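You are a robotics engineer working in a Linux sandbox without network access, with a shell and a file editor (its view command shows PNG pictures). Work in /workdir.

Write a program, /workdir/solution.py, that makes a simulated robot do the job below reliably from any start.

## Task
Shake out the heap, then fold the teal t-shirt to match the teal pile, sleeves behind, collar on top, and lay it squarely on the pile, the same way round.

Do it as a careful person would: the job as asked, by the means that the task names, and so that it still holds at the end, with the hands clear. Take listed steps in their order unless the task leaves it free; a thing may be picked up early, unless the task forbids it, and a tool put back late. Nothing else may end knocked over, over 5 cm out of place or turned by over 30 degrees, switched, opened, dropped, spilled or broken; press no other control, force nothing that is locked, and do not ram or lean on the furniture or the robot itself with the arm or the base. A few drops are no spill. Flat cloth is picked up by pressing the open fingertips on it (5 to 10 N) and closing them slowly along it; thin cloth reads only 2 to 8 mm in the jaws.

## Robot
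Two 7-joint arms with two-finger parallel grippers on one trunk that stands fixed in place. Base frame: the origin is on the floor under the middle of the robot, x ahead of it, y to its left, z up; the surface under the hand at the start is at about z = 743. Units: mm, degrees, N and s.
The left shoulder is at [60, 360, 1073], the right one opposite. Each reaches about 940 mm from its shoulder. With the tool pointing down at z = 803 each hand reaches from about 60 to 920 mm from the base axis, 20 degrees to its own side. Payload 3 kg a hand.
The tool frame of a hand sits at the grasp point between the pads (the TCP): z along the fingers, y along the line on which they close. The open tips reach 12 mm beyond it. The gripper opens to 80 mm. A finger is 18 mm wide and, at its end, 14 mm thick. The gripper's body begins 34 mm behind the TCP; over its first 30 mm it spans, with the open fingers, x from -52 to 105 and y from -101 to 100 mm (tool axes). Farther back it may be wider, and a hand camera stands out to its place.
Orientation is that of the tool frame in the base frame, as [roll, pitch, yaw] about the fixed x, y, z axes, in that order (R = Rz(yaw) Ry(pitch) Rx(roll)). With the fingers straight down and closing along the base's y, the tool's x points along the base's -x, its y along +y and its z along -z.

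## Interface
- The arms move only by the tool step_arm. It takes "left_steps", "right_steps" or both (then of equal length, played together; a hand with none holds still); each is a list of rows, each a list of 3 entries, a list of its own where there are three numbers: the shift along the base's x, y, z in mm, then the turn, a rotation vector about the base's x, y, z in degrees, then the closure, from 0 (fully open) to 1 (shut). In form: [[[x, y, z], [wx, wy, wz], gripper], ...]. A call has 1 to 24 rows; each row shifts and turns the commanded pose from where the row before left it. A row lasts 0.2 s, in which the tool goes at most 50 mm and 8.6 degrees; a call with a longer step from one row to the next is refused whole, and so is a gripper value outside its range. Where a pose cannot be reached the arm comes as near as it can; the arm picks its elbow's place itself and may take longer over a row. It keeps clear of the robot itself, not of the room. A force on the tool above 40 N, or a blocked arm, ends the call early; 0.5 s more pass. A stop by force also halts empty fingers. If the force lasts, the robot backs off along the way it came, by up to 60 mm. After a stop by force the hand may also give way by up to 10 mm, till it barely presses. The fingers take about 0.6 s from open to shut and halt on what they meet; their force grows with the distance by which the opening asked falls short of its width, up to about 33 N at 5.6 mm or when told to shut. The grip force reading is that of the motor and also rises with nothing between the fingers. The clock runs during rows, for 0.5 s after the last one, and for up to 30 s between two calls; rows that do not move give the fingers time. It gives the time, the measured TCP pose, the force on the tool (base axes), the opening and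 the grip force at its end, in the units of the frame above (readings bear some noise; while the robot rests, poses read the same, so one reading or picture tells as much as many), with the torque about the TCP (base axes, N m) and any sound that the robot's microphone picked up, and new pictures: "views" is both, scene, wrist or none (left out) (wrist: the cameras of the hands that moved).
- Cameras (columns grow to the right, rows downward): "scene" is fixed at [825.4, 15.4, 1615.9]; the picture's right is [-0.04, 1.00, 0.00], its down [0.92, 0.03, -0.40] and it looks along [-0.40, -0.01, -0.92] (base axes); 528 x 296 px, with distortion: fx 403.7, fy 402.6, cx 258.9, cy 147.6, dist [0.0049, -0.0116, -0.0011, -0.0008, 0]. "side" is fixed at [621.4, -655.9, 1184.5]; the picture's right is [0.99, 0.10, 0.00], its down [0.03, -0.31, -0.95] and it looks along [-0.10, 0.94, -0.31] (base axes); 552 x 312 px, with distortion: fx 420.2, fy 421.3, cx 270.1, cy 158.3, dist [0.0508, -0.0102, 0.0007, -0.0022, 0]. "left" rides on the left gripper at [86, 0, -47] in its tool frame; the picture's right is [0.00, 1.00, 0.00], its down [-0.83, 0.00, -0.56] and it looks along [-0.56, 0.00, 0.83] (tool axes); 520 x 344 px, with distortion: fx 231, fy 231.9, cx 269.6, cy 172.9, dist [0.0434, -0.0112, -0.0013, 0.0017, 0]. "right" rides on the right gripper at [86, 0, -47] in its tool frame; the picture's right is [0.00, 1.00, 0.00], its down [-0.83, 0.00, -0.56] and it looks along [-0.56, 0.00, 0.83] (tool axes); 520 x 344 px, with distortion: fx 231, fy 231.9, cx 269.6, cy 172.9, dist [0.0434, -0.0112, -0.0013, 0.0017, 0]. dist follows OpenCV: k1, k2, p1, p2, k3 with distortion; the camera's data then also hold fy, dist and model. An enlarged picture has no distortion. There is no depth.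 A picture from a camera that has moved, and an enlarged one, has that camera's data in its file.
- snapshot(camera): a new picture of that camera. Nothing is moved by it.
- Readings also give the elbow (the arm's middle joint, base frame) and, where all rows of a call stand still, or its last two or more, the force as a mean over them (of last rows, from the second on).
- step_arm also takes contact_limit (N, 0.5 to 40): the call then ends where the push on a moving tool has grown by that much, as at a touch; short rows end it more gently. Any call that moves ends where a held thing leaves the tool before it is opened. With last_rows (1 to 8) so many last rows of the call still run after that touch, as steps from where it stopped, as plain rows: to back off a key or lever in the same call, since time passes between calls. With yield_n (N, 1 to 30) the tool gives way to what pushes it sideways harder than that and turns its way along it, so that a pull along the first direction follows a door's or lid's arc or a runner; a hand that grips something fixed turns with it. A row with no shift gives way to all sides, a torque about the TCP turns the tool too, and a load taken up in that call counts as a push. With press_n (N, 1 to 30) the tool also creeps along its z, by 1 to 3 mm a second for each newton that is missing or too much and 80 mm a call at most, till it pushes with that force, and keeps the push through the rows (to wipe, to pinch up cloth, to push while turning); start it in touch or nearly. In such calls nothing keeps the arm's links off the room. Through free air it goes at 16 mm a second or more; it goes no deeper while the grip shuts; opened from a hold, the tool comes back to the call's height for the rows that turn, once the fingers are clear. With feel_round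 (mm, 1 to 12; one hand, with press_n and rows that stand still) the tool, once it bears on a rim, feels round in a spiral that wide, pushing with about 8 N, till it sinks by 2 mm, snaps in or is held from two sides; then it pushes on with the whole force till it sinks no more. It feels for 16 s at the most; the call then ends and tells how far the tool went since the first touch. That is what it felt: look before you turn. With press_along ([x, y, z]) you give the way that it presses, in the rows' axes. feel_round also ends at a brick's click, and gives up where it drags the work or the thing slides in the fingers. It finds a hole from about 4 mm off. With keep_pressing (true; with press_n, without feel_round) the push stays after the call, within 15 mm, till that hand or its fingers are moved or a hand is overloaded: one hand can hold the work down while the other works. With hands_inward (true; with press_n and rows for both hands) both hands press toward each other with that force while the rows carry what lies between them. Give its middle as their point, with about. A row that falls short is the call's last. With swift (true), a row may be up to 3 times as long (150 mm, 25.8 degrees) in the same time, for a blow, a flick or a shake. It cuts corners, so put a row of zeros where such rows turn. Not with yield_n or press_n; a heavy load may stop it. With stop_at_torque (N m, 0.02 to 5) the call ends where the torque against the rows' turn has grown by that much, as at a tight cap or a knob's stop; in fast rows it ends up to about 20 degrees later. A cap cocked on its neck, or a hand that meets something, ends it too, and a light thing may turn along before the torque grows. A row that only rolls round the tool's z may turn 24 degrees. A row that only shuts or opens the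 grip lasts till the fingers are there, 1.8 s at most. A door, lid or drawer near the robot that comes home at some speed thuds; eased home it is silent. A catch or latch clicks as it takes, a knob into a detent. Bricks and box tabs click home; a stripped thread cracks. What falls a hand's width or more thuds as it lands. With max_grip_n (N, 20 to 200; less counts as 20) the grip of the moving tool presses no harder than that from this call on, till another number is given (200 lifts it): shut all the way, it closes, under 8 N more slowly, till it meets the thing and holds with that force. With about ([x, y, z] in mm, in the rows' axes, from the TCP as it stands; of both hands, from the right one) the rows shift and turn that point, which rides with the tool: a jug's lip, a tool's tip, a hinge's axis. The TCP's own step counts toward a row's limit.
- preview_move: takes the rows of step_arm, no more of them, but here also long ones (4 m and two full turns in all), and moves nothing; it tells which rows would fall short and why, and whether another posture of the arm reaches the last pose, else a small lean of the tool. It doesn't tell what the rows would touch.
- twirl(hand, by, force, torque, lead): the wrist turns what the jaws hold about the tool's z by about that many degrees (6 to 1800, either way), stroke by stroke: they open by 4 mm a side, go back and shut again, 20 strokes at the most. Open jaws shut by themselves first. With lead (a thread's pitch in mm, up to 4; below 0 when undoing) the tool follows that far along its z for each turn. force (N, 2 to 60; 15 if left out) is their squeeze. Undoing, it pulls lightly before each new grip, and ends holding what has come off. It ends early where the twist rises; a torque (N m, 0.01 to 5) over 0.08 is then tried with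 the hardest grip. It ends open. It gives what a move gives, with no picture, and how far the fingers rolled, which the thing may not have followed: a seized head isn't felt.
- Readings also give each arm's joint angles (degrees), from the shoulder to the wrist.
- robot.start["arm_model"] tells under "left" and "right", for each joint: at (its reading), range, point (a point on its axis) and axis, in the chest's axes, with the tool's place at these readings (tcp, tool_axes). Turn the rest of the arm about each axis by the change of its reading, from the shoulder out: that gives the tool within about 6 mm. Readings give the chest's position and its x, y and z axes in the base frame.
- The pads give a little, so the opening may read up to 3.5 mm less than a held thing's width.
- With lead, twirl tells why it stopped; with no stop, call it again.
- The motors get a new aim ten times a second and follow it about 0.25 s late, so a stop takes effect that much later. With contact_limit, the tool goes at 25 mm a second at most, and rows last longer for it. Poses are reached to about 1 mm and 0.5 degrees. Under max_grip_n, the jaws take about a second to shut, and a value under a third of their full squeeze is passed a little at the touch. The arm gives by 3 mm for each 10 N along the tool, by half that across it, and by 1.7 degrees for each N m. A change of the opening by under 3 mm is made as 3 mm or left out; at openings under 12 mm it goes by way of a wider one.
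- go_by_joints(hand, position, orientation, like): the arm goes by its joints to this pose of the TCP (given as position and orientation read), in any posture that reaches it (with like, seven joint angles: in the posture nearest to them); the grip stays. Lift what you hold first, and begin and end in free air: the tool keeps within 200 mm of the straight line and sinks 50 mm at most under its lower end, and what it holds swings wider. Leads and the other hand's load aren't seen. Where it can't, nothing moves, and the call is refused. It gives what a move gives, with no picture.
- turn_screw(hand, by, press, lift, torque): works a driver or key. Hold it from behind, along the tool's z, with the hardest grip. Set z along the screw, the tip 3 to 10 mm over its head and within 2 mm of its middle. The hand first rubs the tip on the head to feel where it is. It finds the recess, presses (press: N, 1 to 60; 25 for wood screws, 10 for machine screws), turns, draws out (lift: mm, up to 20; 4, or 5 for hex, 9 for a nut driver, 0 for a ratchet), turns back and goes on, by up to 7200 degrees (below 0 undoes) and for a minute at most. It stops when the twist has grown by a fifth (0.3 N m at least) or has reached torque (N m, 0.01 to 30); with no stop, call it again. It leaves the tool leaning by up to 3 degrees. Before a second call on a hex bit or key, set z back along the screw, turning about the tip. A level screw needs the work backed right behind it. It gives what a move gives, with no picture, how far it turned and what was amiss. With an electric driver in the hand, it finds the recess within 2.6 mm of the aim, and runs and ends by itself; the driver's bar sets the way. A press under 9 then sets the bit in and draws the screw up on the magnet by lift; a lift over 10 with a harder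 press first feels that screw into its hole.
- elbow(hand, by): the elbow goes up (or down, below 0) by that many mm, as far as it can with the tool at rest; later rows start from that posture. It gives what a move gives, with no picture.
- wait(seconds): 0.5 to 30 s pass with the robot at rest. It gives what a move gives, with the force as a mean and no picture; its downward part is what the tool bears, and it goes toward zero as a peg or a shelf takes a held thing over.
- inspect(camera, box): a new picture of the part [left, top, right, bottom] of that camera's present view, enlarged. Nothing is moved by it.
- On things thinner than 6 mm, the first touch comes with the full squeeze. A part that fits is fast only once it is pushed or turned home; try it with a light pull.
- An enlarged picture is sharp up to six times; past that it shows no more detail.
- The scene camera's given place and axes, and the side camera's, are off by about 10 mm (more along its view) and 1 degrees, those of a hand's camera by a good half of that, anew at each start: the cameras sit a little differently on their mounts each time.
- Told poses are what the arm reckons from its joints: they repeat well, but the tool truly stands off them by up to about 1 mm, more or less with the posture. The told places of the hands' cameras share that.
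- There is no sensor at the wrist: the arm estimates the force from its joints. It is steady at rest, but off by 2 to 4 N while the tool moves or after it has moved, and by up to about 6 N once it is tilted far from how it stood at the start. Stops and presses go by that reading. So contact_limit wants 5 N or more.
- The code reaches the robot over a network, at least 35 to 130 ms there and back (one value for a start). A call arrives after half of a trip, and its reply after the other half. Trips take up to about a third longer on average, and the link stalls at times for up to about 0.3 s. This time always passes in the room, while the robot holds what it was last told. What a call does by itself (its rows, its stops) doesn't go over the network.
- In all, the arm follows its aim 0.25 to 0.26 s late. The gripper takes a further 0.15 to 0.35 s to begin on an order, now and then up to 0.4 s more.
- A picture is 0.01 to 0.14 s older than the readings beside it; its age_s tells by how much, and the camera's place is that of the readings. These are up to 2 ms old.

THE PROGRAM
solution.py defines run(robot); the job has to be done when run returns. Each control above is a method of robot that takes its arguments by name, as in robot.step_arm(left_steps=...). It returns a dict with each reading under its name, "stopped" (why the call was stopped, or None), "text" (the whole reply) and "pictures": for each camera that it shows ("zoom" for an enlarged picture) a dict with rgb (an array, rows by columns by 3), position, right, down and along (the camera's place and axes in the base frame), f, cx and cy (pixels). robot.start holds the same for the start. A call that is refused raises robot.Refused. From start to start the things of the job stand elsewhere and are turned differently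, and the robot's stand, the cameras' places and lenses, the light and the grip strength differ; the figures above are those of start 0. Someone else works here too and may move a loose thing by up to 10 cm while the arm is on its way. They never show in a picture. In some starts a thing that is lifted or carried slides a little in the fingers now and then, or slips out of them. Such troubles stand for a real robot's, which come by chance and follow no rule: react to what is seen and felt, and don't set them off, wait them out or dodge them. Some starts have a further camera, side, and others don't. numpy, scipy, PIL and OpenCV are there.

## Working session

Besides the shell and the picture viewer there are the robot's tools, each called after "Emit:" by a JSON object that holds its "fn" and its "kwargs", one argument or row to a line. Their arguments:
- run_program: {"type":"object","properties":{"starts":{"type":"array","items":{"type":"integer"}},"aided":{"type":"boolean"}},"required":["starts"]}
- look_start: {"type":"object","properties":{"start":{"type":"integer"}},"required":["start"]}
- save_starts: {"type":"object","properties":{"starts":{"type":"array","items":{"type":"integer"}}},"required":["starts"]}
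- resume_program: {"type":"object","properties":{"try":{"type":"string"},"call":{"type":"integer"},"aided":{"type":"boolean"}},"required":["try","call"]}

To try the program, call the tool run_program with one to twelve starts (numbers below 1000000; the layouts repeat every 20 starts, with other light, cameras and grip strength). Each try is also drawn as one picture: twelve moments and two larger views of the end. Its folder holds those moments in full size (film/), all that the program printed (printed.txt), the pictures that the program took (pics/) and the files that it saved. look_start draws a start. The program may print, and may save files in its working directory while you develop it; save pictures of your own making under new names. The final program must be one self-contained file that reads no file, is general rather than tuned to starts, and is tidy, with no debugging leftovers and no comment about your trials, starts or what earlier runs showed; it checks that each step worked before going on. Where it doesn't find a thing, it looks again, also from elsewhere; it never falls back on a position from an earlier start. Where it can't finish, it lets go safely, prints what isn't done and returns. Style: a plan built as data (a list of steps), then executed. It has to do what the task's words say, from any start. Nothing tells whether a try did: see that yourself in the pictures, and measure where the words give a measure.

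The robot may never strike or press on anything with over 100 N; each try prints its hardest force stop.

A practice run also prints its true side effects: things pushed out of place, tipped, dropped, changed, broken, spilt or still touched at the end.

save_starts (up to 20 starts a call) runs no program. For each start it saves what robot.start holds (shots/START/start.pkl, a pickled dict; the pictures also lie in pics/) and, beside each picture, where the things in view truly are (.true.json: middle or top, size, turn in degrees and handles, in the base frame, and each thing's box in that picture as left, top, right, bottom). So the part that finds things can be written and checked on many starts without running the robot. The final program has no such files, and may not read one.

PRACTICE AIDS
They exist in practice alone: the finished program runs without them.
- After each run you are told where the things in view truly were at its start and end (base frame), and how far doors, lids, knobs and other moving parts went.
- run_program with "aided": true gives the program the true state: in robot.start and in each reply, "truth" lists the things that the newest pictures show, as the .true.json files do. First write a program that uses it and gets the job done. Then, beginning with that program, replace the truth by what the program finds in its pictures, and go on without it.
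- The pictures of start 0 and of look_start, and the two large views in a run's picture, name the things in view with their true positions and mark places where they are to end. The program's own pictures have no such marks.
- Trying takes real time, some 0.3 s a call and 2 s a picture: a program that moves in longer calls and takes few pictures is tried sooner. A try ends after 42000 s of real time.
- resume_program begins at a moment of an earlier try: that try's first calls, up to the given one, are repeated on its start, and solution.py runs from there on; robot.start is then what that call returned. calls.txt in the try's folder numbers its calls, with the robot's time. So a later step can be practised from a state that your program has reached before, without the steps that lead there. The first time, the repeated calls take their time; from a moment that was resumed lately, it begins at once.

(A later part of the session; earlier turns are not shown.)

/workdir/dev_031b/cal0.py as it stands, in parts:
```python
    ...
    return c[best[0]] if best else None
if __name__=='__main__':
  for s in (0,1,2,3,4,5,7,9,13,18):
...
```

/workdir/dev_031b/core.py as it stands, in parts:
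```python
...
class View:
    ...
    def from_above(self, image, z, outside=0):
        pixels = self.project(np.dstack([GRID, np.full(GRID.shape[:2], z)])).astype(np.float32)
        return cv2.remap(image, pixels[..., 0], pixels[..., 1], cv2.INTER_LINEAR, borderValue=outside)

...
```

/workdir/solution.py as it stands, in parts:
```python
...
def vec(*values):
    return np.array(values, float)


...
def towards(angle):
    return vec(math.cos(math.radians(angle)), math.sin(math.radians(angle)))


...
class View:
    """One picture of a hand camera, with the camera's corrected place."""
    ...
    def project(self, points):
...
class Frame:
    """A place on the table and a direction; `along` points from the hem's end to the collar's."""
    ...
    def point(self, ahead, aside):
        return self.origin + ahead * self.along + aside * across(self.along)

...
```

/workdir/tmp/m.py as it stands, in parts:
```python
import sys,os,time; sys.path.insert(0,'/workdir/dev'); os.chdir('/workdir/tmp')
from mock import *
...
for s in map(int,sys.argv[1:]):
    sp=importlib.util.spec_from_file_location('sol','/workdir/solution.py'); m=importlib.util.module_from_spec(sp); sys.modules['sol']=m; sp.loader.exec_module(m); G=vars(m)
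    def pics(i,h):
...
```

Emit:
{"fn": "run_program", "kwargs": {
  "starts": [128,129,130,131,132,133,134,135,136,137,138,139],
  "aided": false
}}

```text
start 128: the program ran to its end; ended at 378 s after 222 calls; force stops 0; side effects: none; picture: runs/034_start128/film.png
truly, at the start (base frame, mm): teal t-shirt middle [667.0, -46.0, 775.0], its own corners (two of the hem, then the upper outer ends) [[746.0, -41.0, 744.0], [674.0, -51.0, 744.0], [618.0, 52.0, 744.0], [722.0, -123.0, 744.0]], the middle of its top edge [583.0, -24.0, 748.0], 20% lying open; folded teal t-shirt middle [618.0, 276.0, 771.0], turned -69.0 degrees; folded teal t-shirt middle [626.0, 285.0, 750.0], turned -71.0 degrees
truly, at the end (base frame, mm): teal t-shirt middle [606.0, 273.0, 796.0], its own corners (two of the hem, then the upper outer ends) [[674.0, 339.0, 798.0], [695.0, 261.0, 785.0], [632.0, 309.0, 808.0], [644.0, 270.0, 798.0]], the middle of its top edge [717.0, 317.0, 783.0], 29% lying open; folded teal t-shirt middle [618.0, 276.0, 771.0], turned -69.0 degrees; folded teal t-shirt middle [626.0, 285.0, 750.0], turned -71.0 degrees; wicker basket middle [931.0, 341.0, 785.0], turned -89.0 degrees

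start 129: the program ran to its end; ended at 1415 s after 743 calls; force stops 0; side effects: none; picture: runs/034_start129/film.png
truly, at the start (base frame, mm): teal t-shirt middle [667.0, 4.0, 775.0], its own corners (two of the hem, then the upper outer ends) [[746.0, 9.0, 744.0], [674.0, -1.0, 744.0], [618.0, 102.0, 744.0], [722.0, -73.0, 744.0]], the middle of its top edge [583.0, 26.0, 748.0], 20% lying open; folded teal t-shirt middle [655.0, 375.0, 771.0], turned -96.0 degrees; folded teal t-shirt middle [665.0, 372.0, 750.0], turned -99.0 degrees
truly, at the end (base frame, mm): teal t-shirt middle [653.0, 372.0, 796.0], its own corners (two of the hem, then the upper outer ends) [[756.0, 445.0, 789.0], [712.0, 298.0, 792.0], [685.0, 320.0, 802.0], [719.0, 428.0, 800.0]], the middle of its top edge [769.0, 353.0, 779.0], 29% lying open; folded teal t-shirt middle [655.0, 375.0, 771.0], turned -96.0 degrees; folded teal t-shirt middle [665.0, 372.0, 750.0], turned -99.0 degrees; wicker basket middle [945.0, 393.0, 785.0], turned -90.0 degrees
The shirt on the pile: not square, creased
shake out the heap: the cloth slipped out
shake out the heap: the cloth slipped out
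The shirt on the pile: collar out of place
shake out the heap: the cloth slipped out

start 130: the program ran to its end; ended at 279 s after 157 calls; force stops 0; side effects: none; picture: runs/034_start130/film.png
truly, at the start (base frame, mm): teal t-shirt middle [669.0, -23.0, 778.0], its own corners (two of the hem, then the upper outer ends) [[677.0, 20.0, 744.0], [697.0, -30.0, 745.0], [680.0, -139.0, 744.0], [612.0, 16.0, 744.0]], the middle of its top edge [669.0, -53.0, 800.0], 18% lying open; folded teal t-shirt middle [633.0, 301.0, 771.0], turned -86.0 degrees; folded teal t-shirt middle [645.0, 308.0, 750.0], turned -88.0 degrees
truly, at the end (base frame, mm): teal t-shirt middle [615.0, 303.0, 798.0], its own corners (two of the hem, then the upper outer ends) [[686.0, 417.0, 768.0], [680.0, 250.0, 784.0], [653.0, 234.0, 813.0], [656.0, 382.0, 794.0]], the middle of its top edge [734.0, 306.0, 783.0], 29% lying open; folded teal t-shirt middle [633.0, 301.0, 771.0], turned -86.0 degrees; folded teal t-shirt middle [645.0, 308.0, 750.0], turned -88.0 degrees; wicker basket middle [945.0, 343.0, 785.0], turned -90.0 degrees

start 131: the program ran to its end; ended at 745 s after 443 calls; force stops 1, the hardest at 40 N; side effects: none; picture: runs/034_start131/film.png
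truly, at the start (base frame, mm): teal t-shirt middle [669.0, -23.0, 778.0], its own corners (two of the hem, then the upper outer ends) [[677.0, 20.0, 744.0], [697.0, -30.0, 745.0], [680.0, -139.0, 744.0], [612.0, 16.0, 744.0]], the middle of its top edge [669.0, -53.0, 800.0], 18% lying open; folded teal t-shirt middle [634.0, 294.0, 771.0], turned -95.0 degrees; folded teal t-shirt middle [644.0, 292.0, 750.0], turned -97.0 degrees
truly, at the end (base frame, mm): teal t-shirt middle [631.0, 296.0, 797.0], its own corners (two of the hem, then the upper outer ends) [[727.0, 352.0, 783.0], [693.0, 225.0, 794.0], [682.0, 336.0, 808.0], [679.0, 344.0, 801.0]], the middle of its top edge [744.0, 290.0, 783.0], 28% lying open; folded teal t-shirt middle [634.0, 294.0, 771.0], turned -95.0 degrees; folded teal t-shirt middle [644.0, 292.0, 750.0], turned -97.0 degrees; wicker basket middle [945.0, 343.0, 785.0], turned -90.0 degrees
The shirt on the pile: collar out of place

start 132: the program ran to its end; ended at 402 s after 227 calls; force stops 0; side effects: none; picture: runs/034_start132/film.png
truly, at the start (base frame, mm): teal t-shirt middle [669.0, -24.0, 778.0], its own corners (two of the hem, then the upper outer ends) [[677.0, 20.0, 744.0], [697.0, -30.0, 745.0], [680.0, -139.0, 744.0], [612.0, 15.0, 744.0]], the middle of its top edge [669.0, -53.0, 800.0], 18% lying open; folded teal t-shirt middle [597.0, 290.0, 771.0], turned -116.0 degrees; folded teal t-shirt middle [606.0, 294.0, 750.0], turned -119.0 degrees; wicker basket middle [945.0, 342.0, 785.0], turned -90.0 degrees; gift tray middle [592.0, -578.0, 755.0], turned -90.0 degrees
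truly, at the end (base frame, mm): teal t-shirt middle [595.0, 295.0, 799.0], its own corners (two of the hem, then the upper outer ends) [[693.0, 320.0, 790.0], [618.0, 205.0, 801.0], [605.0, 229.0, 812.0], [659.0, 311.0, 802.0]], the middle of its top edge [699.0, 241.0, 784.0], 27% lying open; folded teal t-shirt middle [597.0, 290.0, 771.0], turned -116.0 degrees; folded teal t-shirt middle [606.0, 294.0, 750.0], turned -119.0 degrees; wicker basket middle [945.0, 342.0, 785.0], turned -90.0 degrees

start 133: the simulator could not run this start; take another

start 134: the simulator could not run this start; take another

start 135: the program did not end by itself; ended at 3055 s after 1688 calls; force stops 1, the hardest at 40 N; side effects: tee is still touched; picture: runs/034_start135/film.png
truly, at the start (base frame, mm): teal t-shirt middle [669.0, -23.0, 778.0], its own corners (two of the hem, then the upper outer ends) [[677.0, 20.0, 744.0], [697.0, -30.0, 745.0], [680.0, -139.0, 744.0], [612.0, 16.0, 744.0]], the middle of its top edge [669.0, -53.0, 800.0], 18% lying open; folded teal t-shirt middle [645.0, 332.0, 771.0], turned -75.0 degrees; folded teal t-shirt middle [655.0, 345.0, 750.0], turned -78.0 degrees
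truly, at the end (base frame, mm): teal t-shirt middle [555.0, -34.0, 749.0], its own corners (two of the hem, then the upper outer ends) [[675.0, -261.0, 745.0], [483.0, -244.0, 760.0], [495.0, 80.0, 761.0], [682.0, 68.0, 744.0]], the middle of its top edge [535.0, 163.0, 745.0], 72% lying open; folded teal t-shirt middle [645.0, 332.0, 771.0], turned -75.0 degrees; folded teal t-shirt middle [655.0, 345.0, 750.0], turned -78.0 degrees; gift tray middle [592.0, -577.0, 755.0], turned -90.0 degrees
The shirt on the pile: off the middle, creased, wrinkled

start 136: the program ran to its end; ended at 188 s after 114 calls; force stops 0; side effects: none; picture: runs/034_start136/film.png
truly, at the start (base frame, mm): teal t-shirt middle [673.0, -28.0, 775.0], its own corners (two of the hem, then the upper outer ends) [[594.0, -33.0, 744.0], [666.0, -23.0, 744.0], [722.0, -126.0, 744.0], [618.0, 49.0, 744.0]], the middle of its top edge [757.0, -49.0, 748.0], 20% lying open; folded teal t-shirt middle [597.0, 307.0, 771.0], turned -103.0 degrees; folded teal t-shirt middle [607.0, 306.0, 750.0], turned -105.0 degrees
truly, at the end (base frame, mm): teal t-shirt middle [593.0, 310.0, 797.0], its own corners (two of the hem, then the upper outer ends) [[690.0, 347.0, 790.0], [644.0, 252.0, 788.0], [626.0, 232.0, 798.0], [663.0, 342.0, 800.0]], the middle of its top edge [699.0, 284.0, 785.0], 29% lying open; folded teal t-shirt middle [597.0, 307.0, 771.0], turned -103.0 degrees; folded teal t-shirt middle [607.0, 306.0, 750.0], turned -105.0 degrees; wicker basket middle [952.0, 343.0, 785.0], turned -91.0 degrees

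start 137: the program ran to its end; ended at 633 s after 361 calls; force stops 0; side effects: none; picture: runs/034_start137/film.png
truly, at the start (base frame, mm): teal t-shirt middle [669.0, 26.0, 778.0], its own corners (two of the hem, then the upper outer ends) [[677.0, 70.0, 744.0], [697.0, 20.0, 745.0], [680.0, -89.0, 744.0], [612.0, 65.0, 744.0]], the middle of its top edge [669.0, -3.0, 800.0], 18% lying open; folded teal t-shirt middle [621.0, 356.0, 771.0], turned -101.0 degrees; folded teal t-shirt middle [630.0, 354.0, 750.0], turned -104.0 degrees
truly, at the end (base frame, mm): teal t-shirt middle [615.0, 358.0, 795.0], its own corners (two of the hem, then the upper outer ends) [[695.0, 404.0, 800.0], [679.0, 288.0, 791.0], [642.0, 311.0, 796.0], [668.0, 383.0, 797.0]], the middle of its top edge [739.0, 343.0, 778.0], 29% lying open; folded teal t-shirt middle [621.0, 356.0, 771.0], turned -101.0 degrees; folded teal t-shirt middle [630.0, 354.0, 750.0], turned -104.0 degrees; wicker basket middle [952.0, 394.0, 785.0], turned -91.0 degrees
The shirt on the pile: too wide

start 138: the program ran to its end; ended at 778 s after 435 calls; force stops 1, the hardest at 40 N; side effects: none; picture: runs/034_start138/film.png
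truly, at the start (base frame, mm): teal t-shirt middle [671.0, -50.0, 778.0], its own corners (two of the hem, then the upper outer ends) [[663.0, -94.0, 744.0], [643.0, -44.0, 745.0], [660.0, 65.0, 744.0], [728.0, -89.0, 744.0]], the middle of its top edge [671.0, -21.0, 800.0], 18% lying open; folded teal t-shirt middle [590.0, 361.0, 771.0], turned -86.0 degrees; folded teal t-shirt middle [602.0, 368.0, 750.0], turned -88.0 degrees; wicker basket middle [945.0, 342.0, 785.0], turned -90.0 degrees
truly, at the end (base frame, mm): teal t-shirt middle [581.0, 361.0, 795.0], its own corners (two of the hem, then the upper outer ends) [[615.0, 462.0, 754.0], [659.0, 296.0, 785.0], [628.0, 358.0, 783.0], [637.0, 446.0, 786.0]], the middle of its top edge [710.0, 370.0, 780.0], 33% lying open; folded teal t-shirt middle [591.0, 363.0, 771.0], turned -87.0 degrees; folded teal t-shirt middle [602.0, 368.0, 750.0], turned -88.0 degrees; wicker basket middle [945.0, 342.0, 785.0], turned -90.0 degrees
The shirt on the pile: wrinkled

start 139: the program ran to its end; ended at 543 s after 328 calls; force stops 0; side effects: none; picture: runs/034_start139/film.png
truly, at the start (base frame, mm): teal t-shirt middle [667.0, -46.0, 775.0], its own corners (two of the hem, then the upper outer ends) [[746.0, -41.0, 744.0], [674.0, -51.0, 744.0], [618.0, 52.0, 744.0], [722.0, -123.0, 744.0]], the middle of its top edge [583.0, -24.0, 748.0], 20% lying open; folded teal t-shirt middle [605.0, 318.0, 771.0], turned -67.0 degrees; folded teal t-shirt middle [612.0, 325.0, 750.0], turned -69.0 degrees
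truly, at the end (base frame, mm): teal t-shirt middle [596.0, 319.0, 795.0], its own corners (two of the hem, then the upper outer ends) [[616.0, 441.0, 752.0], [713.0, 275.0, 788.0], [661.0, 264.0, 800.0], [622.0, 425.0, 787.0]], the middle of its top edge [709.0, 361.0, 783.0], 32% lying open; folded teal t-shirt middle [605.0, 318.0, 771.0], turned -67.0 degrees; folded teal t-shirt middle [612.0, 325.0, 750.0], turned -69.0 degrees; wicker basket middle [945.0, 343.0, 785.0], turned -90.0 degrees
The shirt on the pile: sticks out, too wide, not square
```

```bash
cd /workdir && ls runs/034_start135 && for s in 128 129 130 131 132 135 136 137 138 139; do echo "== $s: $(ls runs/034_start$s/pics | grep -c png) pics"; done; cat runs/034_start135/printed.txt; tail -5 runs/034_start135/calls.txt; ls runs/034_start133 runs/034_start134; ls runs/034_start130/pics | tail -8; ls runs/034_start130/film
```

```text
calls.txt
film
film.png
pics
printed.txt
solution.py
== 128: 56 pics
== 129: 176 pics
== 130: 44 pics
== 131: 112 pics
== 132: 60 pics
== 135: 364 pics
== 136: 36 pics
== 137: 92 pics
== 138: 112 pics
== 139: 88 pics
The shirt on the pile: off the middle, creased, wrinkled
1684 3048.8 s step_arm
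1685 3050.4 s step_arm
1686 3051.3 s step_arm
1687 3052.4 s wait
1688 3054.6 s step_arm
runs/034_start133:
pics
printed.txt
solution.py

runs/034_start134:
pics
printed.txt
solution.py
170_left.json
170_left.png
171_right.json
171_right.png
188_left.json
188_left.png
189_right.json
189_right.png
00_0s.png
01_18s.png
02_37s.png
03_56s.png
04_77s.png
05_96s.png
06_115s.png
07_138s.png
08_167s.png
09_197s.png
10_237s.png
11_279s.png
```

```bash
cd /workdir && cat runs/034_start133/printed.txt runs/034_start134/printed.txt; cat > tmp/fin.py <<'E'
"""final top views with the true pile box: fin.py RUN start:x,y,turned ..."""
import sys,glob,json,cv2,numpy as np
sys.path.insert(0,'/workdir/tmp')
import importlib.util
sp=importlib.util.spec_from_file_location('sol','/workdir/solution.py'); m=importlib.util.module_from_spec(sp); sys.modules['sol']=m; sp.loader.exec_module(m)
P={0:(617,334,25),1:(609,280,-5),2:(647,292,24),3:(591,284,-9),4:(643,288,0),5:(659,283,-3),6:(620,288,-13),7:(635,302,14),8:(618,276,21),9:(655,375,-6),10:(633,301,4),11:(634,294,-5),12:(597,290,-26),13:(613,334,-20),14:(637,336,-22),15:(645,332,15),16:(597,307,-13),17:(621,356,-11),18:(590,361,4),19:(605,318,23)}
def load(f,hand=None):
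    j=json.load(open(f[:-4]+'.json')); j['rgb']=cv2.imread(f)[...,::-1].copy(); return m.View(j,hand or ('left' if 'left' in f else 'right'),np.zeros(6))
def tile(f,s,z=800,k=1.5):
    v=load(f); x,y,h=P[s%20]; fr=m.Frame(m.vec(x,y),m.towards(h))
    A,B=np.mgrid[160:-160:-1/k,140:-140:-1/k]
    px=v.project(np.dstack([fr.point(A[...,None],B[...,None]),np.full(A.shape,z)])).astype(np.float32)
    im=cv2.remap(v.rgb,px[...,0],px[...,1],cv2.INTER_CUBIC)[...,::-1].copy()
    g=np.median(im[150:330,120:300,1]); im=np.clip(im*(125/g),0,255).astype(np.uint8)
    q=lambda a,b:(int((140-b)*k),int((160-a)*k))
    cv2.rectangle(im,q(114.5,94.5),q(-114.5,-94.5),(0,0,255),1); cv2.rectangle(im,q(129.5,109.5),q(-129.5,-109.5),(0,160,255),1)
    cv2.putText(im,'%d %s'%(s,f.split('/')[-1][:-4]),(4,16),0,0.55,(255,255,255),2); return im
def sheet(T,n,out):
    T=T+[np.zeros_like(T[0])]*(-len(T)%n); cv2.imwrite(out,np.vstack([np.hstack(T[i:i+n]) for i in range(0,len(T),n)]))
def pics(r,s): return sorted(glob.glob(f'/workdir/runs/{r}_start{s}/pics/*.png'),key=lambda f:int(f.split('/')[-1].split('_')[0]))
if __name__=='__main__':
    T=[tile([f for f in pics(sys.argv[1],s) if 'left' in f][-1],s) for s in map(int,sys.argv[2].split(','))]
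    sheet(T,int(sys.argv[3]) if len(sys.argv)>3 else 5,'/workdir/v/fin.png')
E
cat runs/034_start130/pics/188_left.json | head -c 600; python3 tmp/fin.py 034 128,129,130,131,132,136,137,138,139 5
```

```text
{"position": [619.5, 300.6, 1121.3], "right": [0.0029, 1.0, -0.0019], "down": [0.9938, -0.0026, 0.1113], "along": [0.1113, -0.0021, -0.9938], "f": 231.0, "cx": 269.6, "cy": 172.9, "fy": 231.9, "dist": [0.0434, -0.0112, -0.0013, 0.0017, 0], "model": "radial", "age_s": 0.042}
```

View /workdir/v/fin.png

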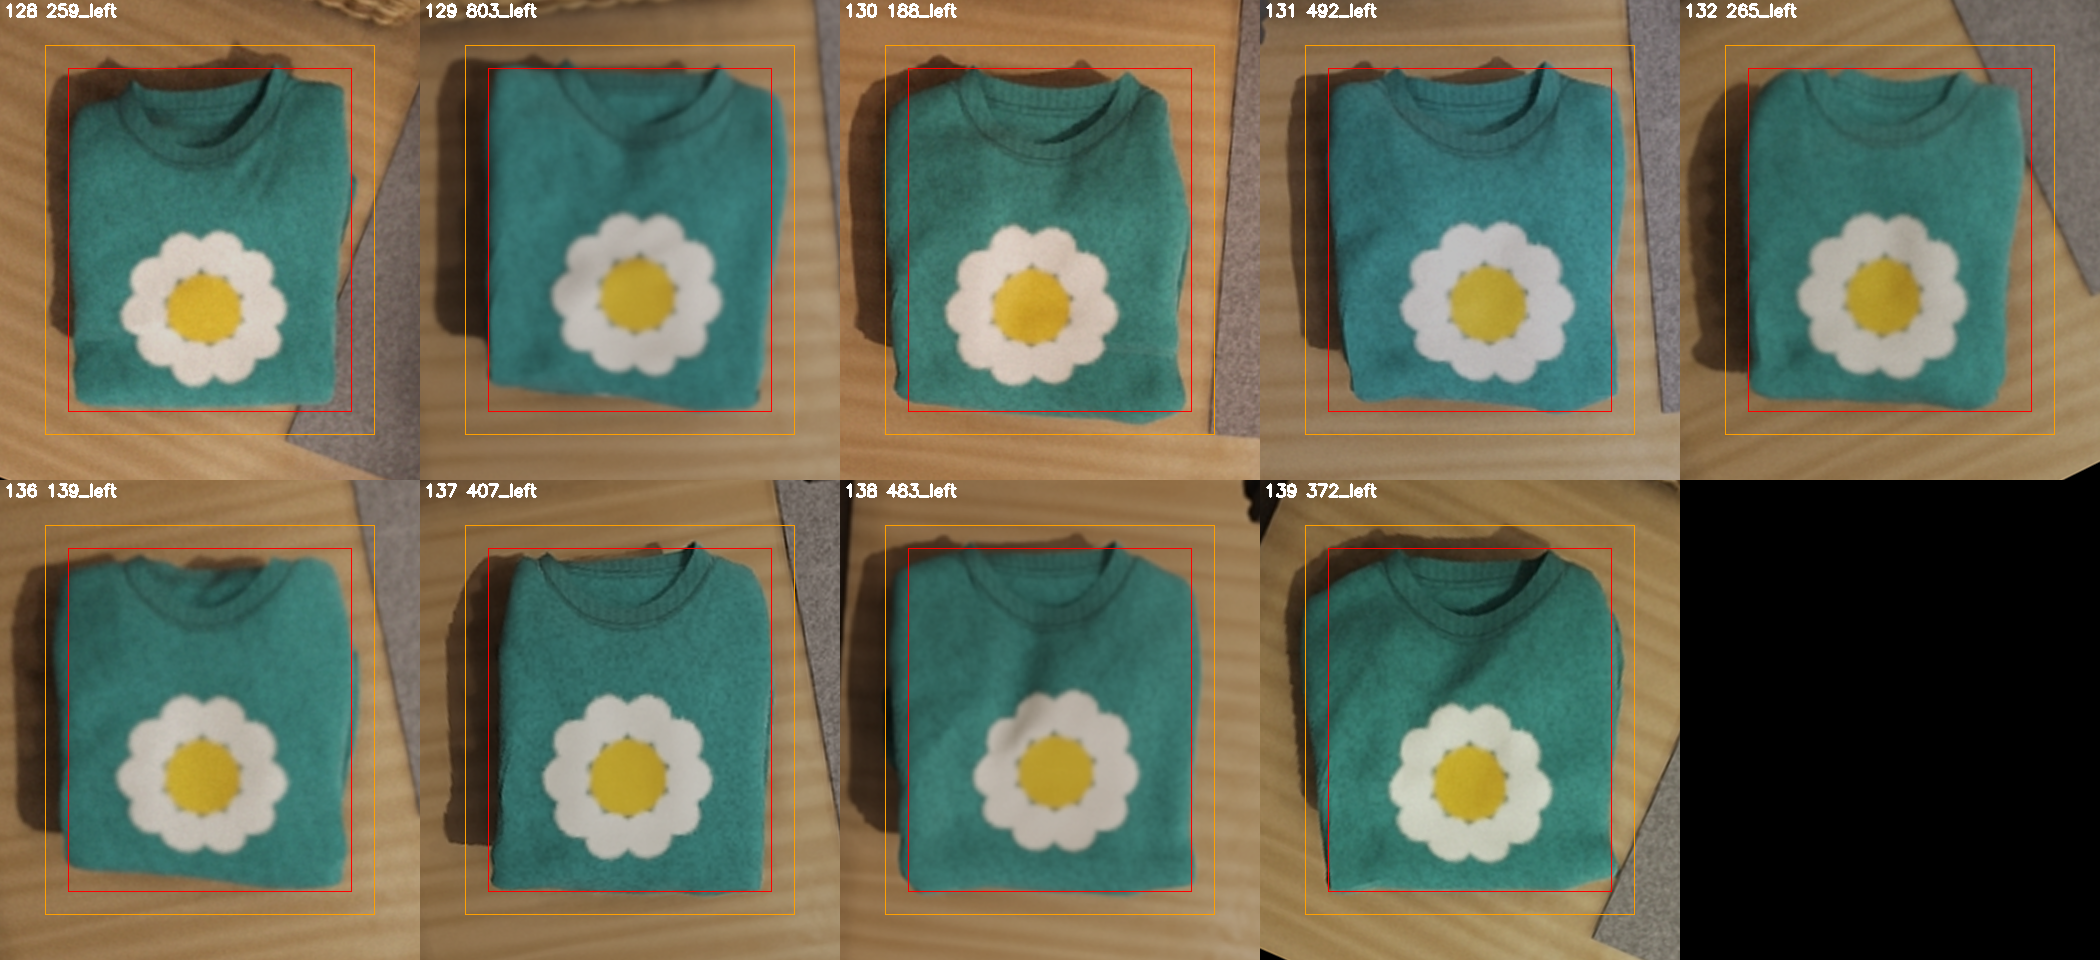

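View /workdir/runs/034_start139/film.png

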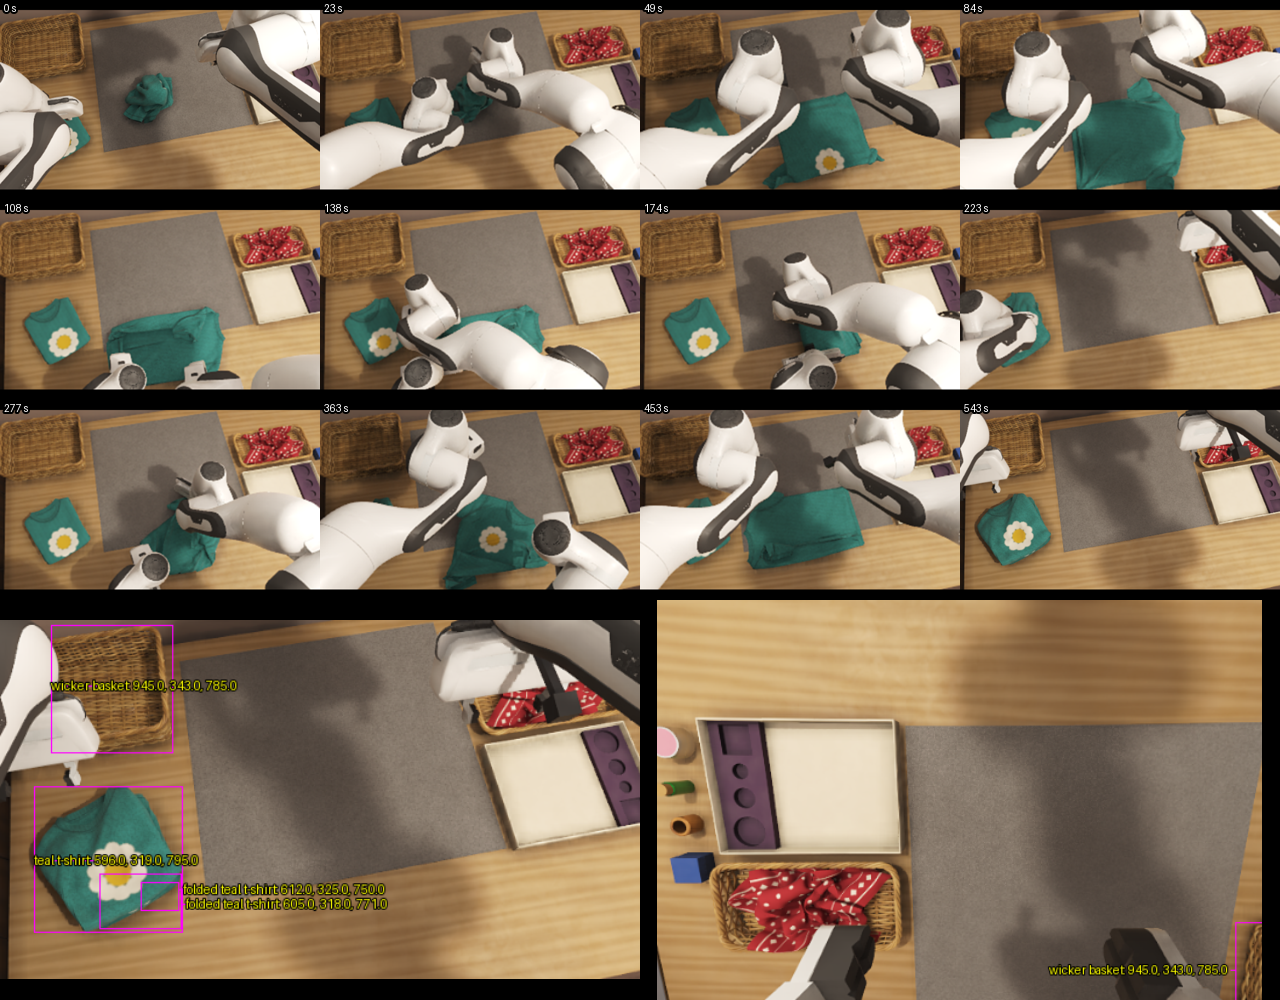

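```bash
cd /workdir && cat > tmp/seq.py <<'E'
import sys; sys.path.insert(0,'/workdir/tmp')
from fin import *
r,s,a,b=sys.argv[1],*map(int,sys.argv[2:5]); n=int(sys.argv[5]); k=float(sys.argv[6])
F=[f for f in pics(r,s) if 'left' in f]
T=[];last=-9
for f in F:
    i=int(f.split('/')[-1].split('_')[0])
    if i-last>3 and a<=i<b:
        v=load(f)
        im=v.from_above(v.rgb,746)[20:340,70:470,::-1][::-1,::-1]; im=cv2.resize(im,None,fx=k,fy=k,interpolation=cv2.INTER_AREA)
        im=np.clip(im*1.4,0,255).astype(np.uint8); cv2.putText(im,str(i),(3,14),0,0.5,(255,255,255),2); T.append(im)
    last=i
print(len(T)); sheet(T,n,'/workdir/v/seq.png')
E
python3 tmp/seq.py 034 135 0 9999 11 0.45
```

```text
89
```

View /workdir/v/seq.png

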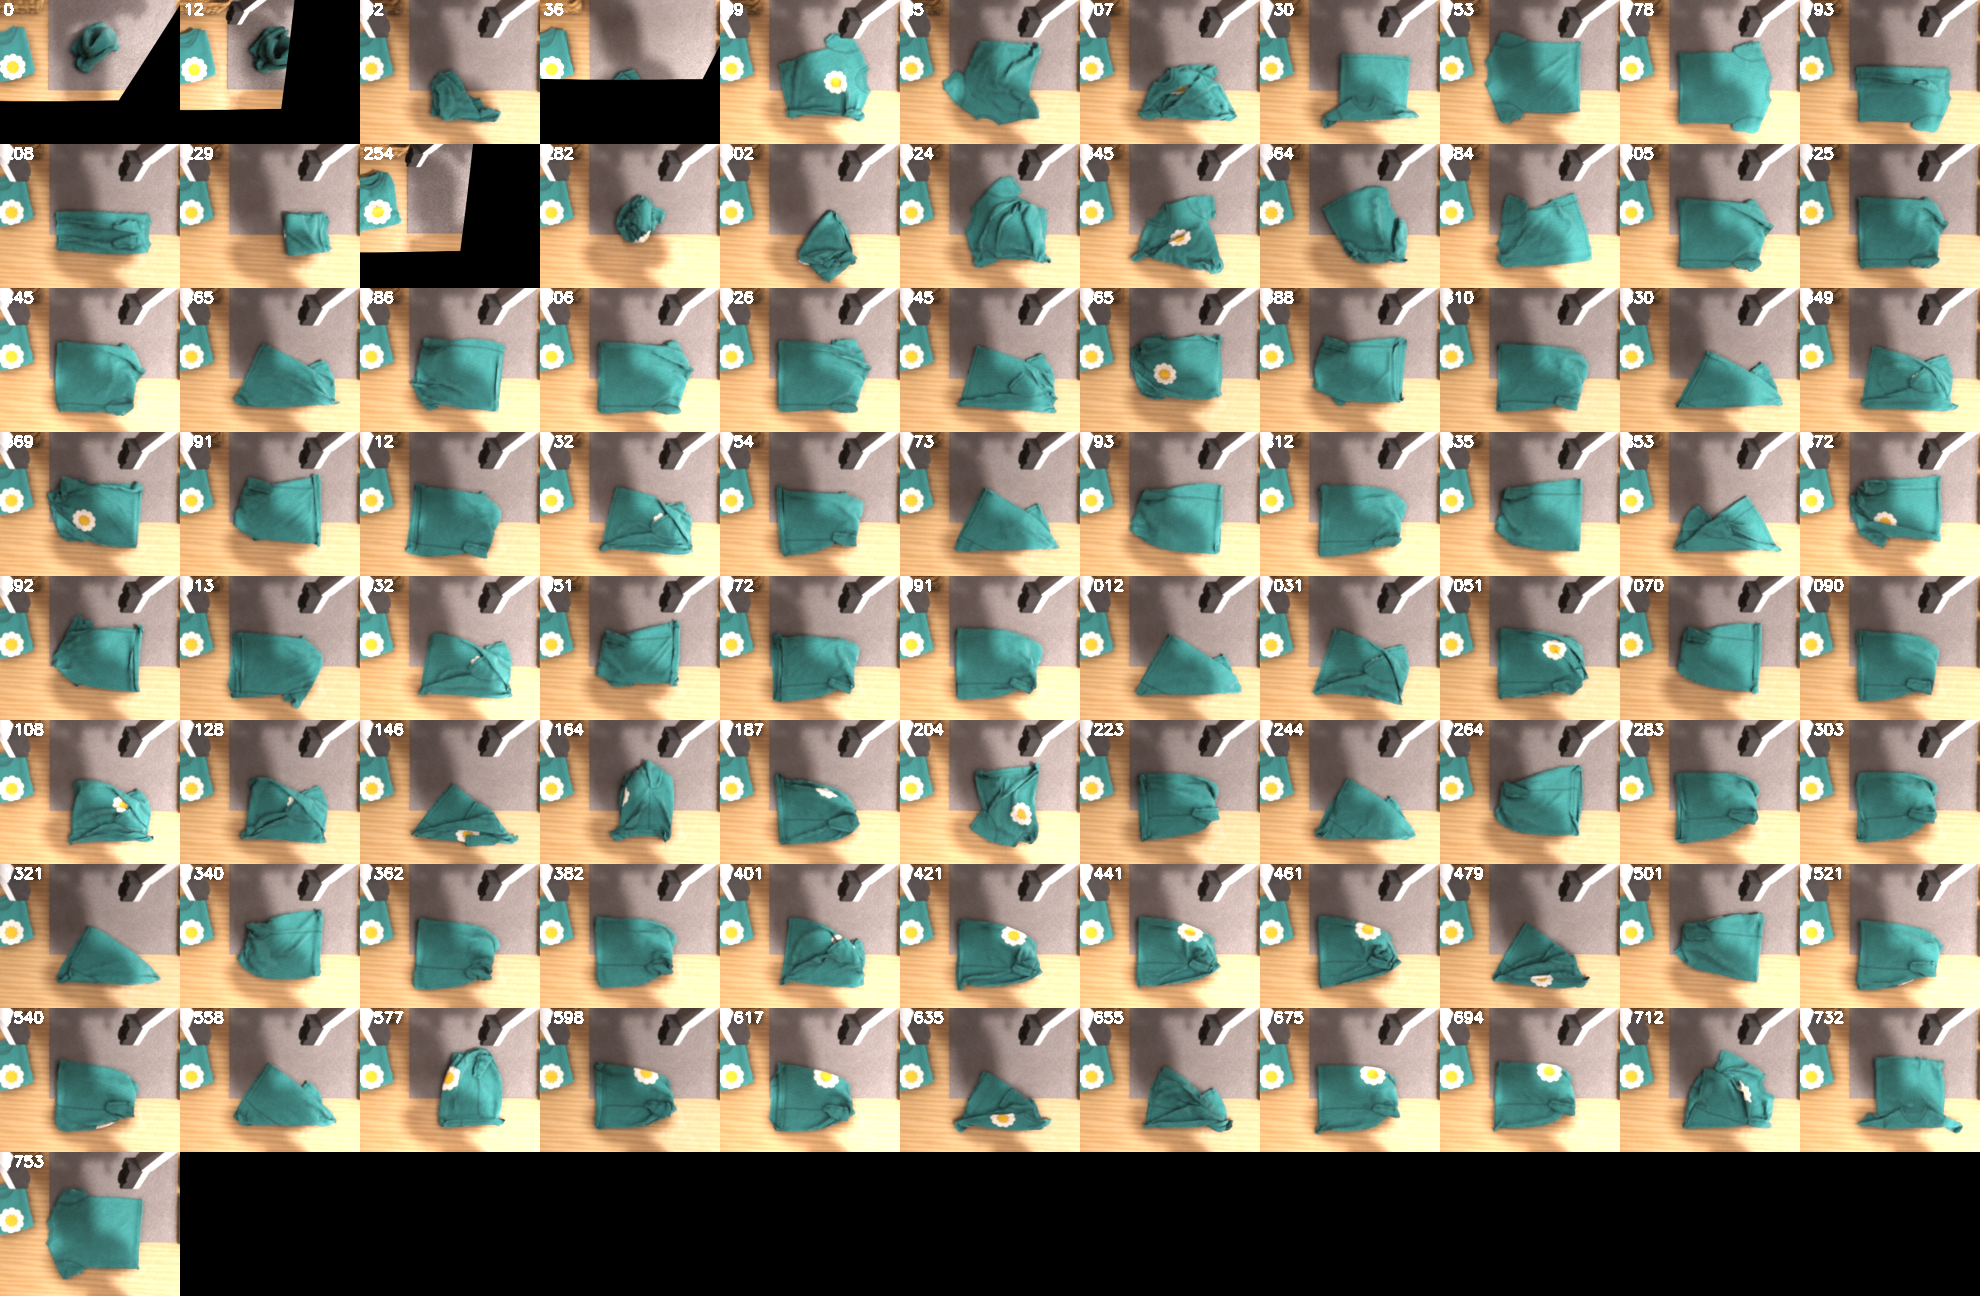

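```bash
cd /workdir && python3 - <<'E'
import os,glob,re,pickle
for s in (129,135,136,138):
    F=sorted(glob.glob(f'runs/034_start{s}/pics/*.png'),key=os.path.getmtime); print(s,os.path.getmtime(F[-1])-os.path.getmtime(F[0]), os.path.getmtime(f'runs/034_start{s}/film.png')-os.path.getmtime(f'runs/034_start{s}/solution.py'))
for r in ('029','030','031'):
  out=[]
  for d in sorted(glob.glob(f'runs/{r}_start*')):
    for f in sorted(glob.glob(d+'/L*_end.pkl')):
        t=pickle.load(open(f,'rb'))[1]; q=[q for q in t or [] if q['name']=='teal t-shirt']
        if q: out.append('%s:%s'%(d.split('start')[1],[int(c[2]) for c in q[0]['own_corners'][:2]]))
  print(r,' '.join(out))
E
cat > tmp/lands.py <<'E'
import sys; sys.path.insert(0,'/workdir/tmp')
from fin import *
r=sys.argv[1]; T=[]
for s in map(int,sys.argv[2].split(',')):
    F=[f for f in pics(r,s) if 'left' in f]
    P_=[f for f in F if abs(json.load(open(f[:-4]+'.json'))['position'][2]-1121.3)<6 and json.load(open(f[:-4]+'.json'))['position'][1]>200]
    print(s,[f.split('/')[-1][:-9] for f in P_])
    T+=[tile(f,s) for f in P_[2::2][:-1 if s!=135 else None]]
sheet(T,4,'/workdir/v/fin.png')
E
python3 tmp/lands.py 034 128,129,130,131,132,135,136,137,138,139
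```

```text
129 0.0 -1798534692.6329415
135 0.0 -1798534686.3079836
136 0.0 -1798534682.21969
138 0.0 -1798534736.308089
029 60:[784, 794] 62:[783, 790] 63:[788, 799] 65:[787, 786] 69:[790, 783] 72:[789, 787] 73:[783, 787] 77:[787, 785] 78:[773, 784]
030 80:[787, 783] 82:[793, 788] 86:[793, 790] 86:[792, 791] 89:[797, 791] 92:[792, 784] 93:[788, 794] 94:[789, 794] 95:[793, 788] 95:[790, 783] 97:[791, 786] 98:[783, 783] 99:[790, 786]
031 101:[782, 795] 102:[789, 794] 103:[792, 791] 104:[787, 787] 105:[786, 797] 107:[790, 783] 108:[789, 793] 110:[786, 790] 111:[789, 793] 113:[787, 795] 113:[795, 790] 116:[796, 795]
128 ['013', '242', '259']
129 ['013', '157', '175', '581', '598', '786', '803']
130 ['000', '013', '170', '188']
131 ['012', '255', '273', '476', '492']
132 ['013', '247', '265']
135 ['012', '235', '254']
136 ['013', '118', '139']
137 ['000', '014', '198', '219', '390', '407']
138 ['013', '140', '160', '464', '483']
139 ['013', '125', '144', '352', '372']
```

View /workdir/v/fin.png

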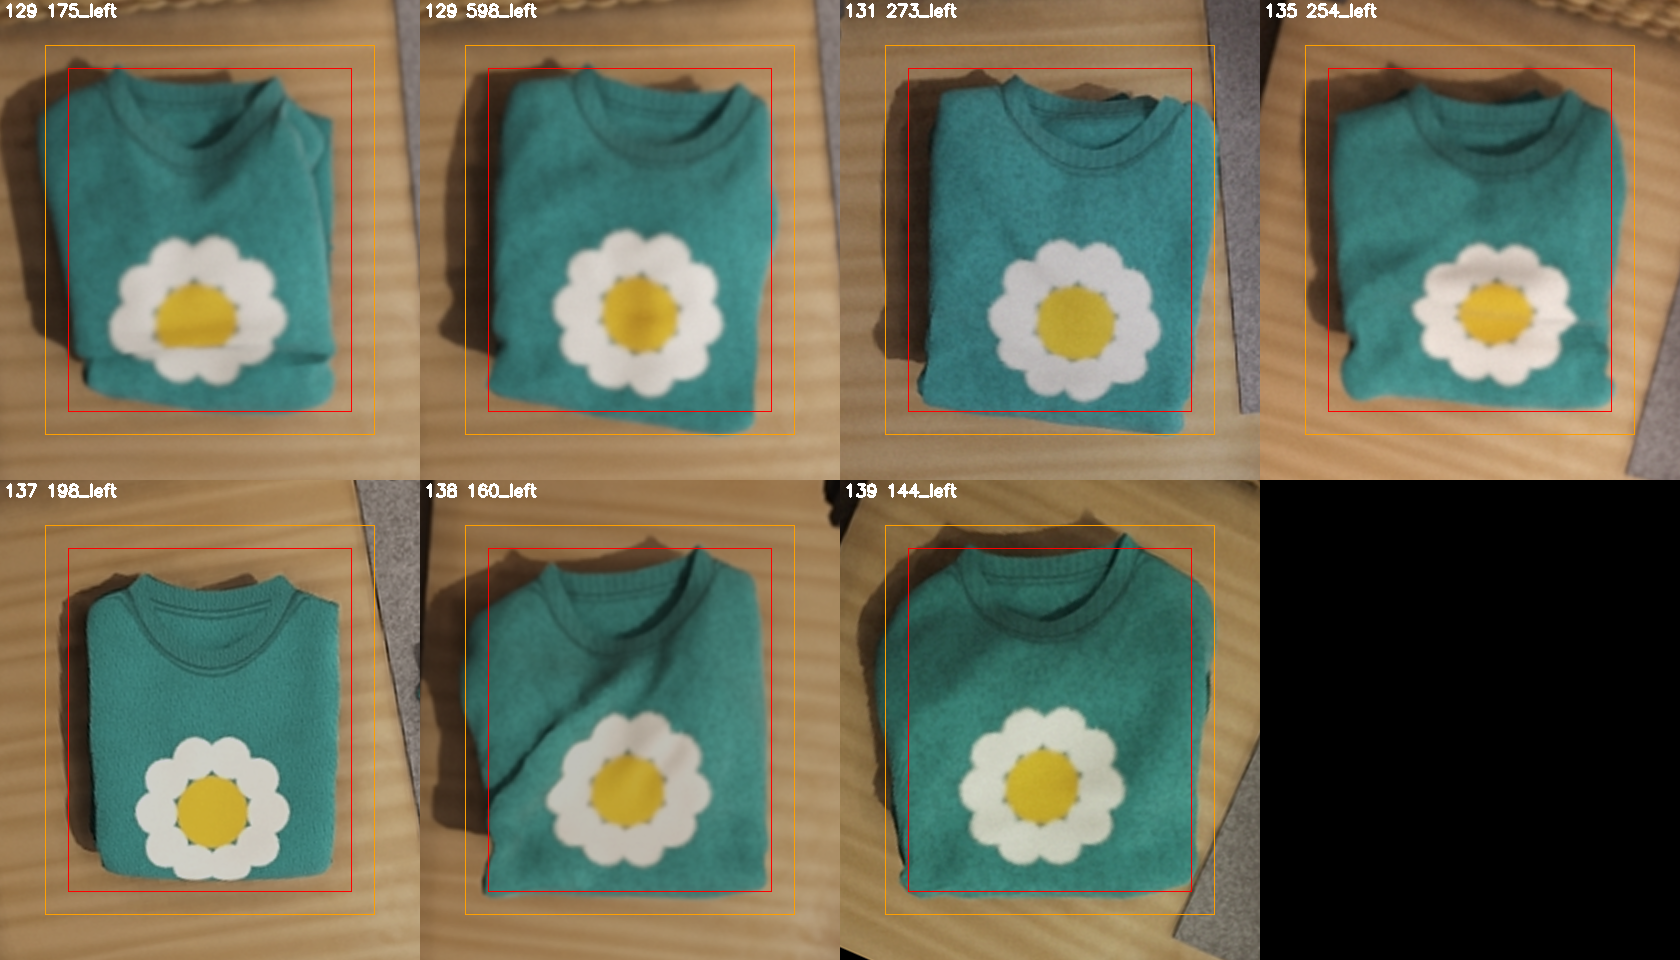

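```bash
cd /workdir; diff <(sed -n '1,/^def run(robot)/p' runs/031_start118/solution.py) <(sed -n '1,/^def run(robot)/p' runs/034_start138/solution.py); echo ======== 030 vs 031; diff <(sed -n '1,/^def run(robot)/p' runs/030_start98/solution.py) <(sed -n '1,/^def run(robot)/p' runs/031_start118/solution.py)
```

```text
480c480,481
<                      {hand: self.twists[hand] * (1 - t) + goal.twists[hand] * t for hand in HANDS}, goal.splay).poses()
---
>                      {hand: self.twists[hand] * (1 - t) + goal.twists[hand] * t for hand in HANDS},
>                      np.multiply(self.splay, 1 - t) + np.multiply(goal.splay, t)).poses()
842c843
<                 "wrinkled": math.sqrt(self.wrinkled_area() / 1100)}
---
>                 "wrinkled": math.sqrt(self.wrinkled_area() / 1000)}
917a919,927
>         self.tighten(poses)
> 
>     def tighten(self, hands):
>         """Waits for the jaws to come to rest; those that have halted on soft cloth get a fresh order to shut."""
>         arms = self.arms
> 
>         def slack():
>             return [hand for hand in hands if arms.reply[hand + "_gripper_force"] < 12]
> 
919c929
<             before = {hand: arms.opening(hand) for hand in poses}
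---
>             before = {hand: arms.opening(hand) for hand in hands}
921c931
<             if all(arms.reply[hand + "_gripper_force"] > 12 or before[hand] - arms.opening(hand) < 0.2 for hand in poses):
---
>             if all(before[hand] - arms.opening(hand) < 0.2 for hand in slack()):
922a933,935
>         for _ in range(3):
>             if slack():
>                 arms.go(*[{hand: replace(arms.pose[hand], gap=gap) for hand in slack()} for gap in (3.2, 0.0)], exact=True)
1129,1130c1142,1143
<         tight = max(splay[1] - np.interp(norm(places["right"] - shoulder("right")[:2]), (440, 560), (6, 34)), 0)
<         first_splay = (splay[0] + 0.5 * tight, splay[1] - tight)
---
>         roomy = norm(places["right"] - shoulder("right")[:2])
>         first_splay = (np.interp(roomy, (440, 510), (22, 16)), np.interp(roomy, (440, 520), (6, 24)))
1141c1154
<             lay = landing(turned, room, length, middle - 2 - 0.15 * cramped, middle - 5 - 0.25 * cramped)
---
>             lay = landing(turned, room, length, middle - 2 - 3 * bundle.along[1] - 0.15 * cramped, middle - 5 - 0.25 * cramped)
1195c1208
<         found = [name for name, share in faults.items() if share > 0.9 + 0.1 * self.landings]
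---
>         found = [name for name, share in faults.items() if share > max(1.0, 0.8 + 0.1 * self.landings)]
1217c1230
< START_OVER, MOST_ATTEMPTS, MOST_LANDINGS = 1, 100, 4
---
> START_OVER, MOST_ATTEMPTS, MOST_LANDINGS = 1, 100, 5
======== 030 vs 031
536c536
< LEAD = 91
---
> LEAD = 93
547,548c547,548
<     run, shift, bulge = (np.interp(lead, (55, LEAD), values) for values in ((110, 40), (-11, -1), (33, 31)))
<     shift, end = shift + far_aside - aside, bulge - length / 2
---
>     run, shift = (np.interp(lead, (55, LEAD), values) for values in ((110, 40), (-11, -1)))
>     shift, end = shift + far_aside - aside, 35 - length / 2
833,835c833,837
<         shift = flower.mean(0) - model.places(model.flower).mean(0) - (6, 0)
<         return {"sticks out": max((abs(cloth).max(0) - (pile.length / 2, pile.width / 2)) / (25, 19)),
<                 "too wide": (np.ptp(cloth[:, 1]) - pile.width) / 27,
---
>         shift = flower.mean(0) - model.places(model.flower).mean(0) - (8, 0)
>         filled = (self.teal | self.flower).sum() / np.prod(cv2.minAreaRect(cloth.astype(np.float32))[1])
>         return {"sticks out": max((abs(cloth - (6, 0)).max(0) - (pile.length / 2, pile.width / 2)) / (21, 18)),
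>                 "too wide": (np.ptp(cloth[:, 1]) - pile.width) / 26,
>                 "not square": (0.95 - filled) / 0.095,
837c839
<                 "collar out of place": max(max(abs(collar - (4, 0)) / 21), 0.26 / max(match.max(), 0.01)),
---
>                 "collar out of place": max(max(abs(collar - (6, 0)) / 21), 0.26 / max(match.max(), 0.01)),
840c842
<                 "wrinkled": math.sqrt(self.wrinkled_area() / 650)}
---
>                 "wrinkled": math.sqrt(self.wrinkled_area() / 1100)}
852c854
< FOLDED_LENGTH = 250
---
> FOLDED_LENGTH = 245
865c867
<         self.held_at, self.shakes, self.landings = [], 0, 0
---
>         self.held_at, self.shakes, self.layings, self.landings = [], 0, 0, 0
1059c1061
<         self.shakes += 1
---
>         self.shakes, self.layings = self.shakes + 1, 0
1066a1069
>         self.layings += 1
1162c1165,1166
<         sight = self.sight
---
>         """Face down, at full length and width, with no shoulder tucked under; each repeat is judged less strictly."""
>         sight, slack = self.sight, self.layings - 1
1166,1170c1170,1176
<         self.spine = sight.spine(hem)
<         collar, shoulders = (np.array([sight.end(self.spine, 1, aside * side, window) for side in (1, -1)])
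<                              for aside, window in ((50, 16), (97, 8)))
<         return (sight.spread(self.spine, 1) and sight.spread(self.spine, -1) and 385 < collar.mean() < 445
<                 and np.ptp(collar) < 12 and min(collar - shoulders) > 11)
---
>         spine = self.spine = sight.spine(hem)
>         collar, shoulders, seams = (np.array([sight.end(spine, 1, aside * side, window) for side in (1, -1)])
>                                     for aside, window in ((50, 16), (97, 8), (140, 8)))
>         chest = sum(sight.flank(spine, side, ahead) for side in (1, -1) for ahead in (140, 190)) / 2
>         return (sight.spread(spine, 1) and sight.spread(spine, -1) and chest > 310 - 5 * slack
>                 and 385 < collar.mean() < 445 and np.ptp(collar) < 12
>                 and min(collar - shoulders) > 11 and max(collar - seams) < 64 + 12 * slack)
1183c1189
<         return bool(self.sight) and 204 < self.bundle().length < 250 and 165 < self.bundle().width < 212
---
>         return bool(self.sight) and 198 < self.bundle().length < 238 and 165 < self.bundle().width < 210
1191a1198
>             self.look()
1204c1211
<         Step("shake out the heap", Job.shake_out, Job.hem_shows, 10),
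---
>         Step("shake out the heap", Job.shake_out, Job.hem_shows, 16),
1210c1217
< START_OVER, MOST_ATTEMPTS, MOST_LANDINGS = 1, 64, 4
---
> START_OVER, MOST_ATTEMPTS, MOST_LANDINGS = 1, 100, 4
```

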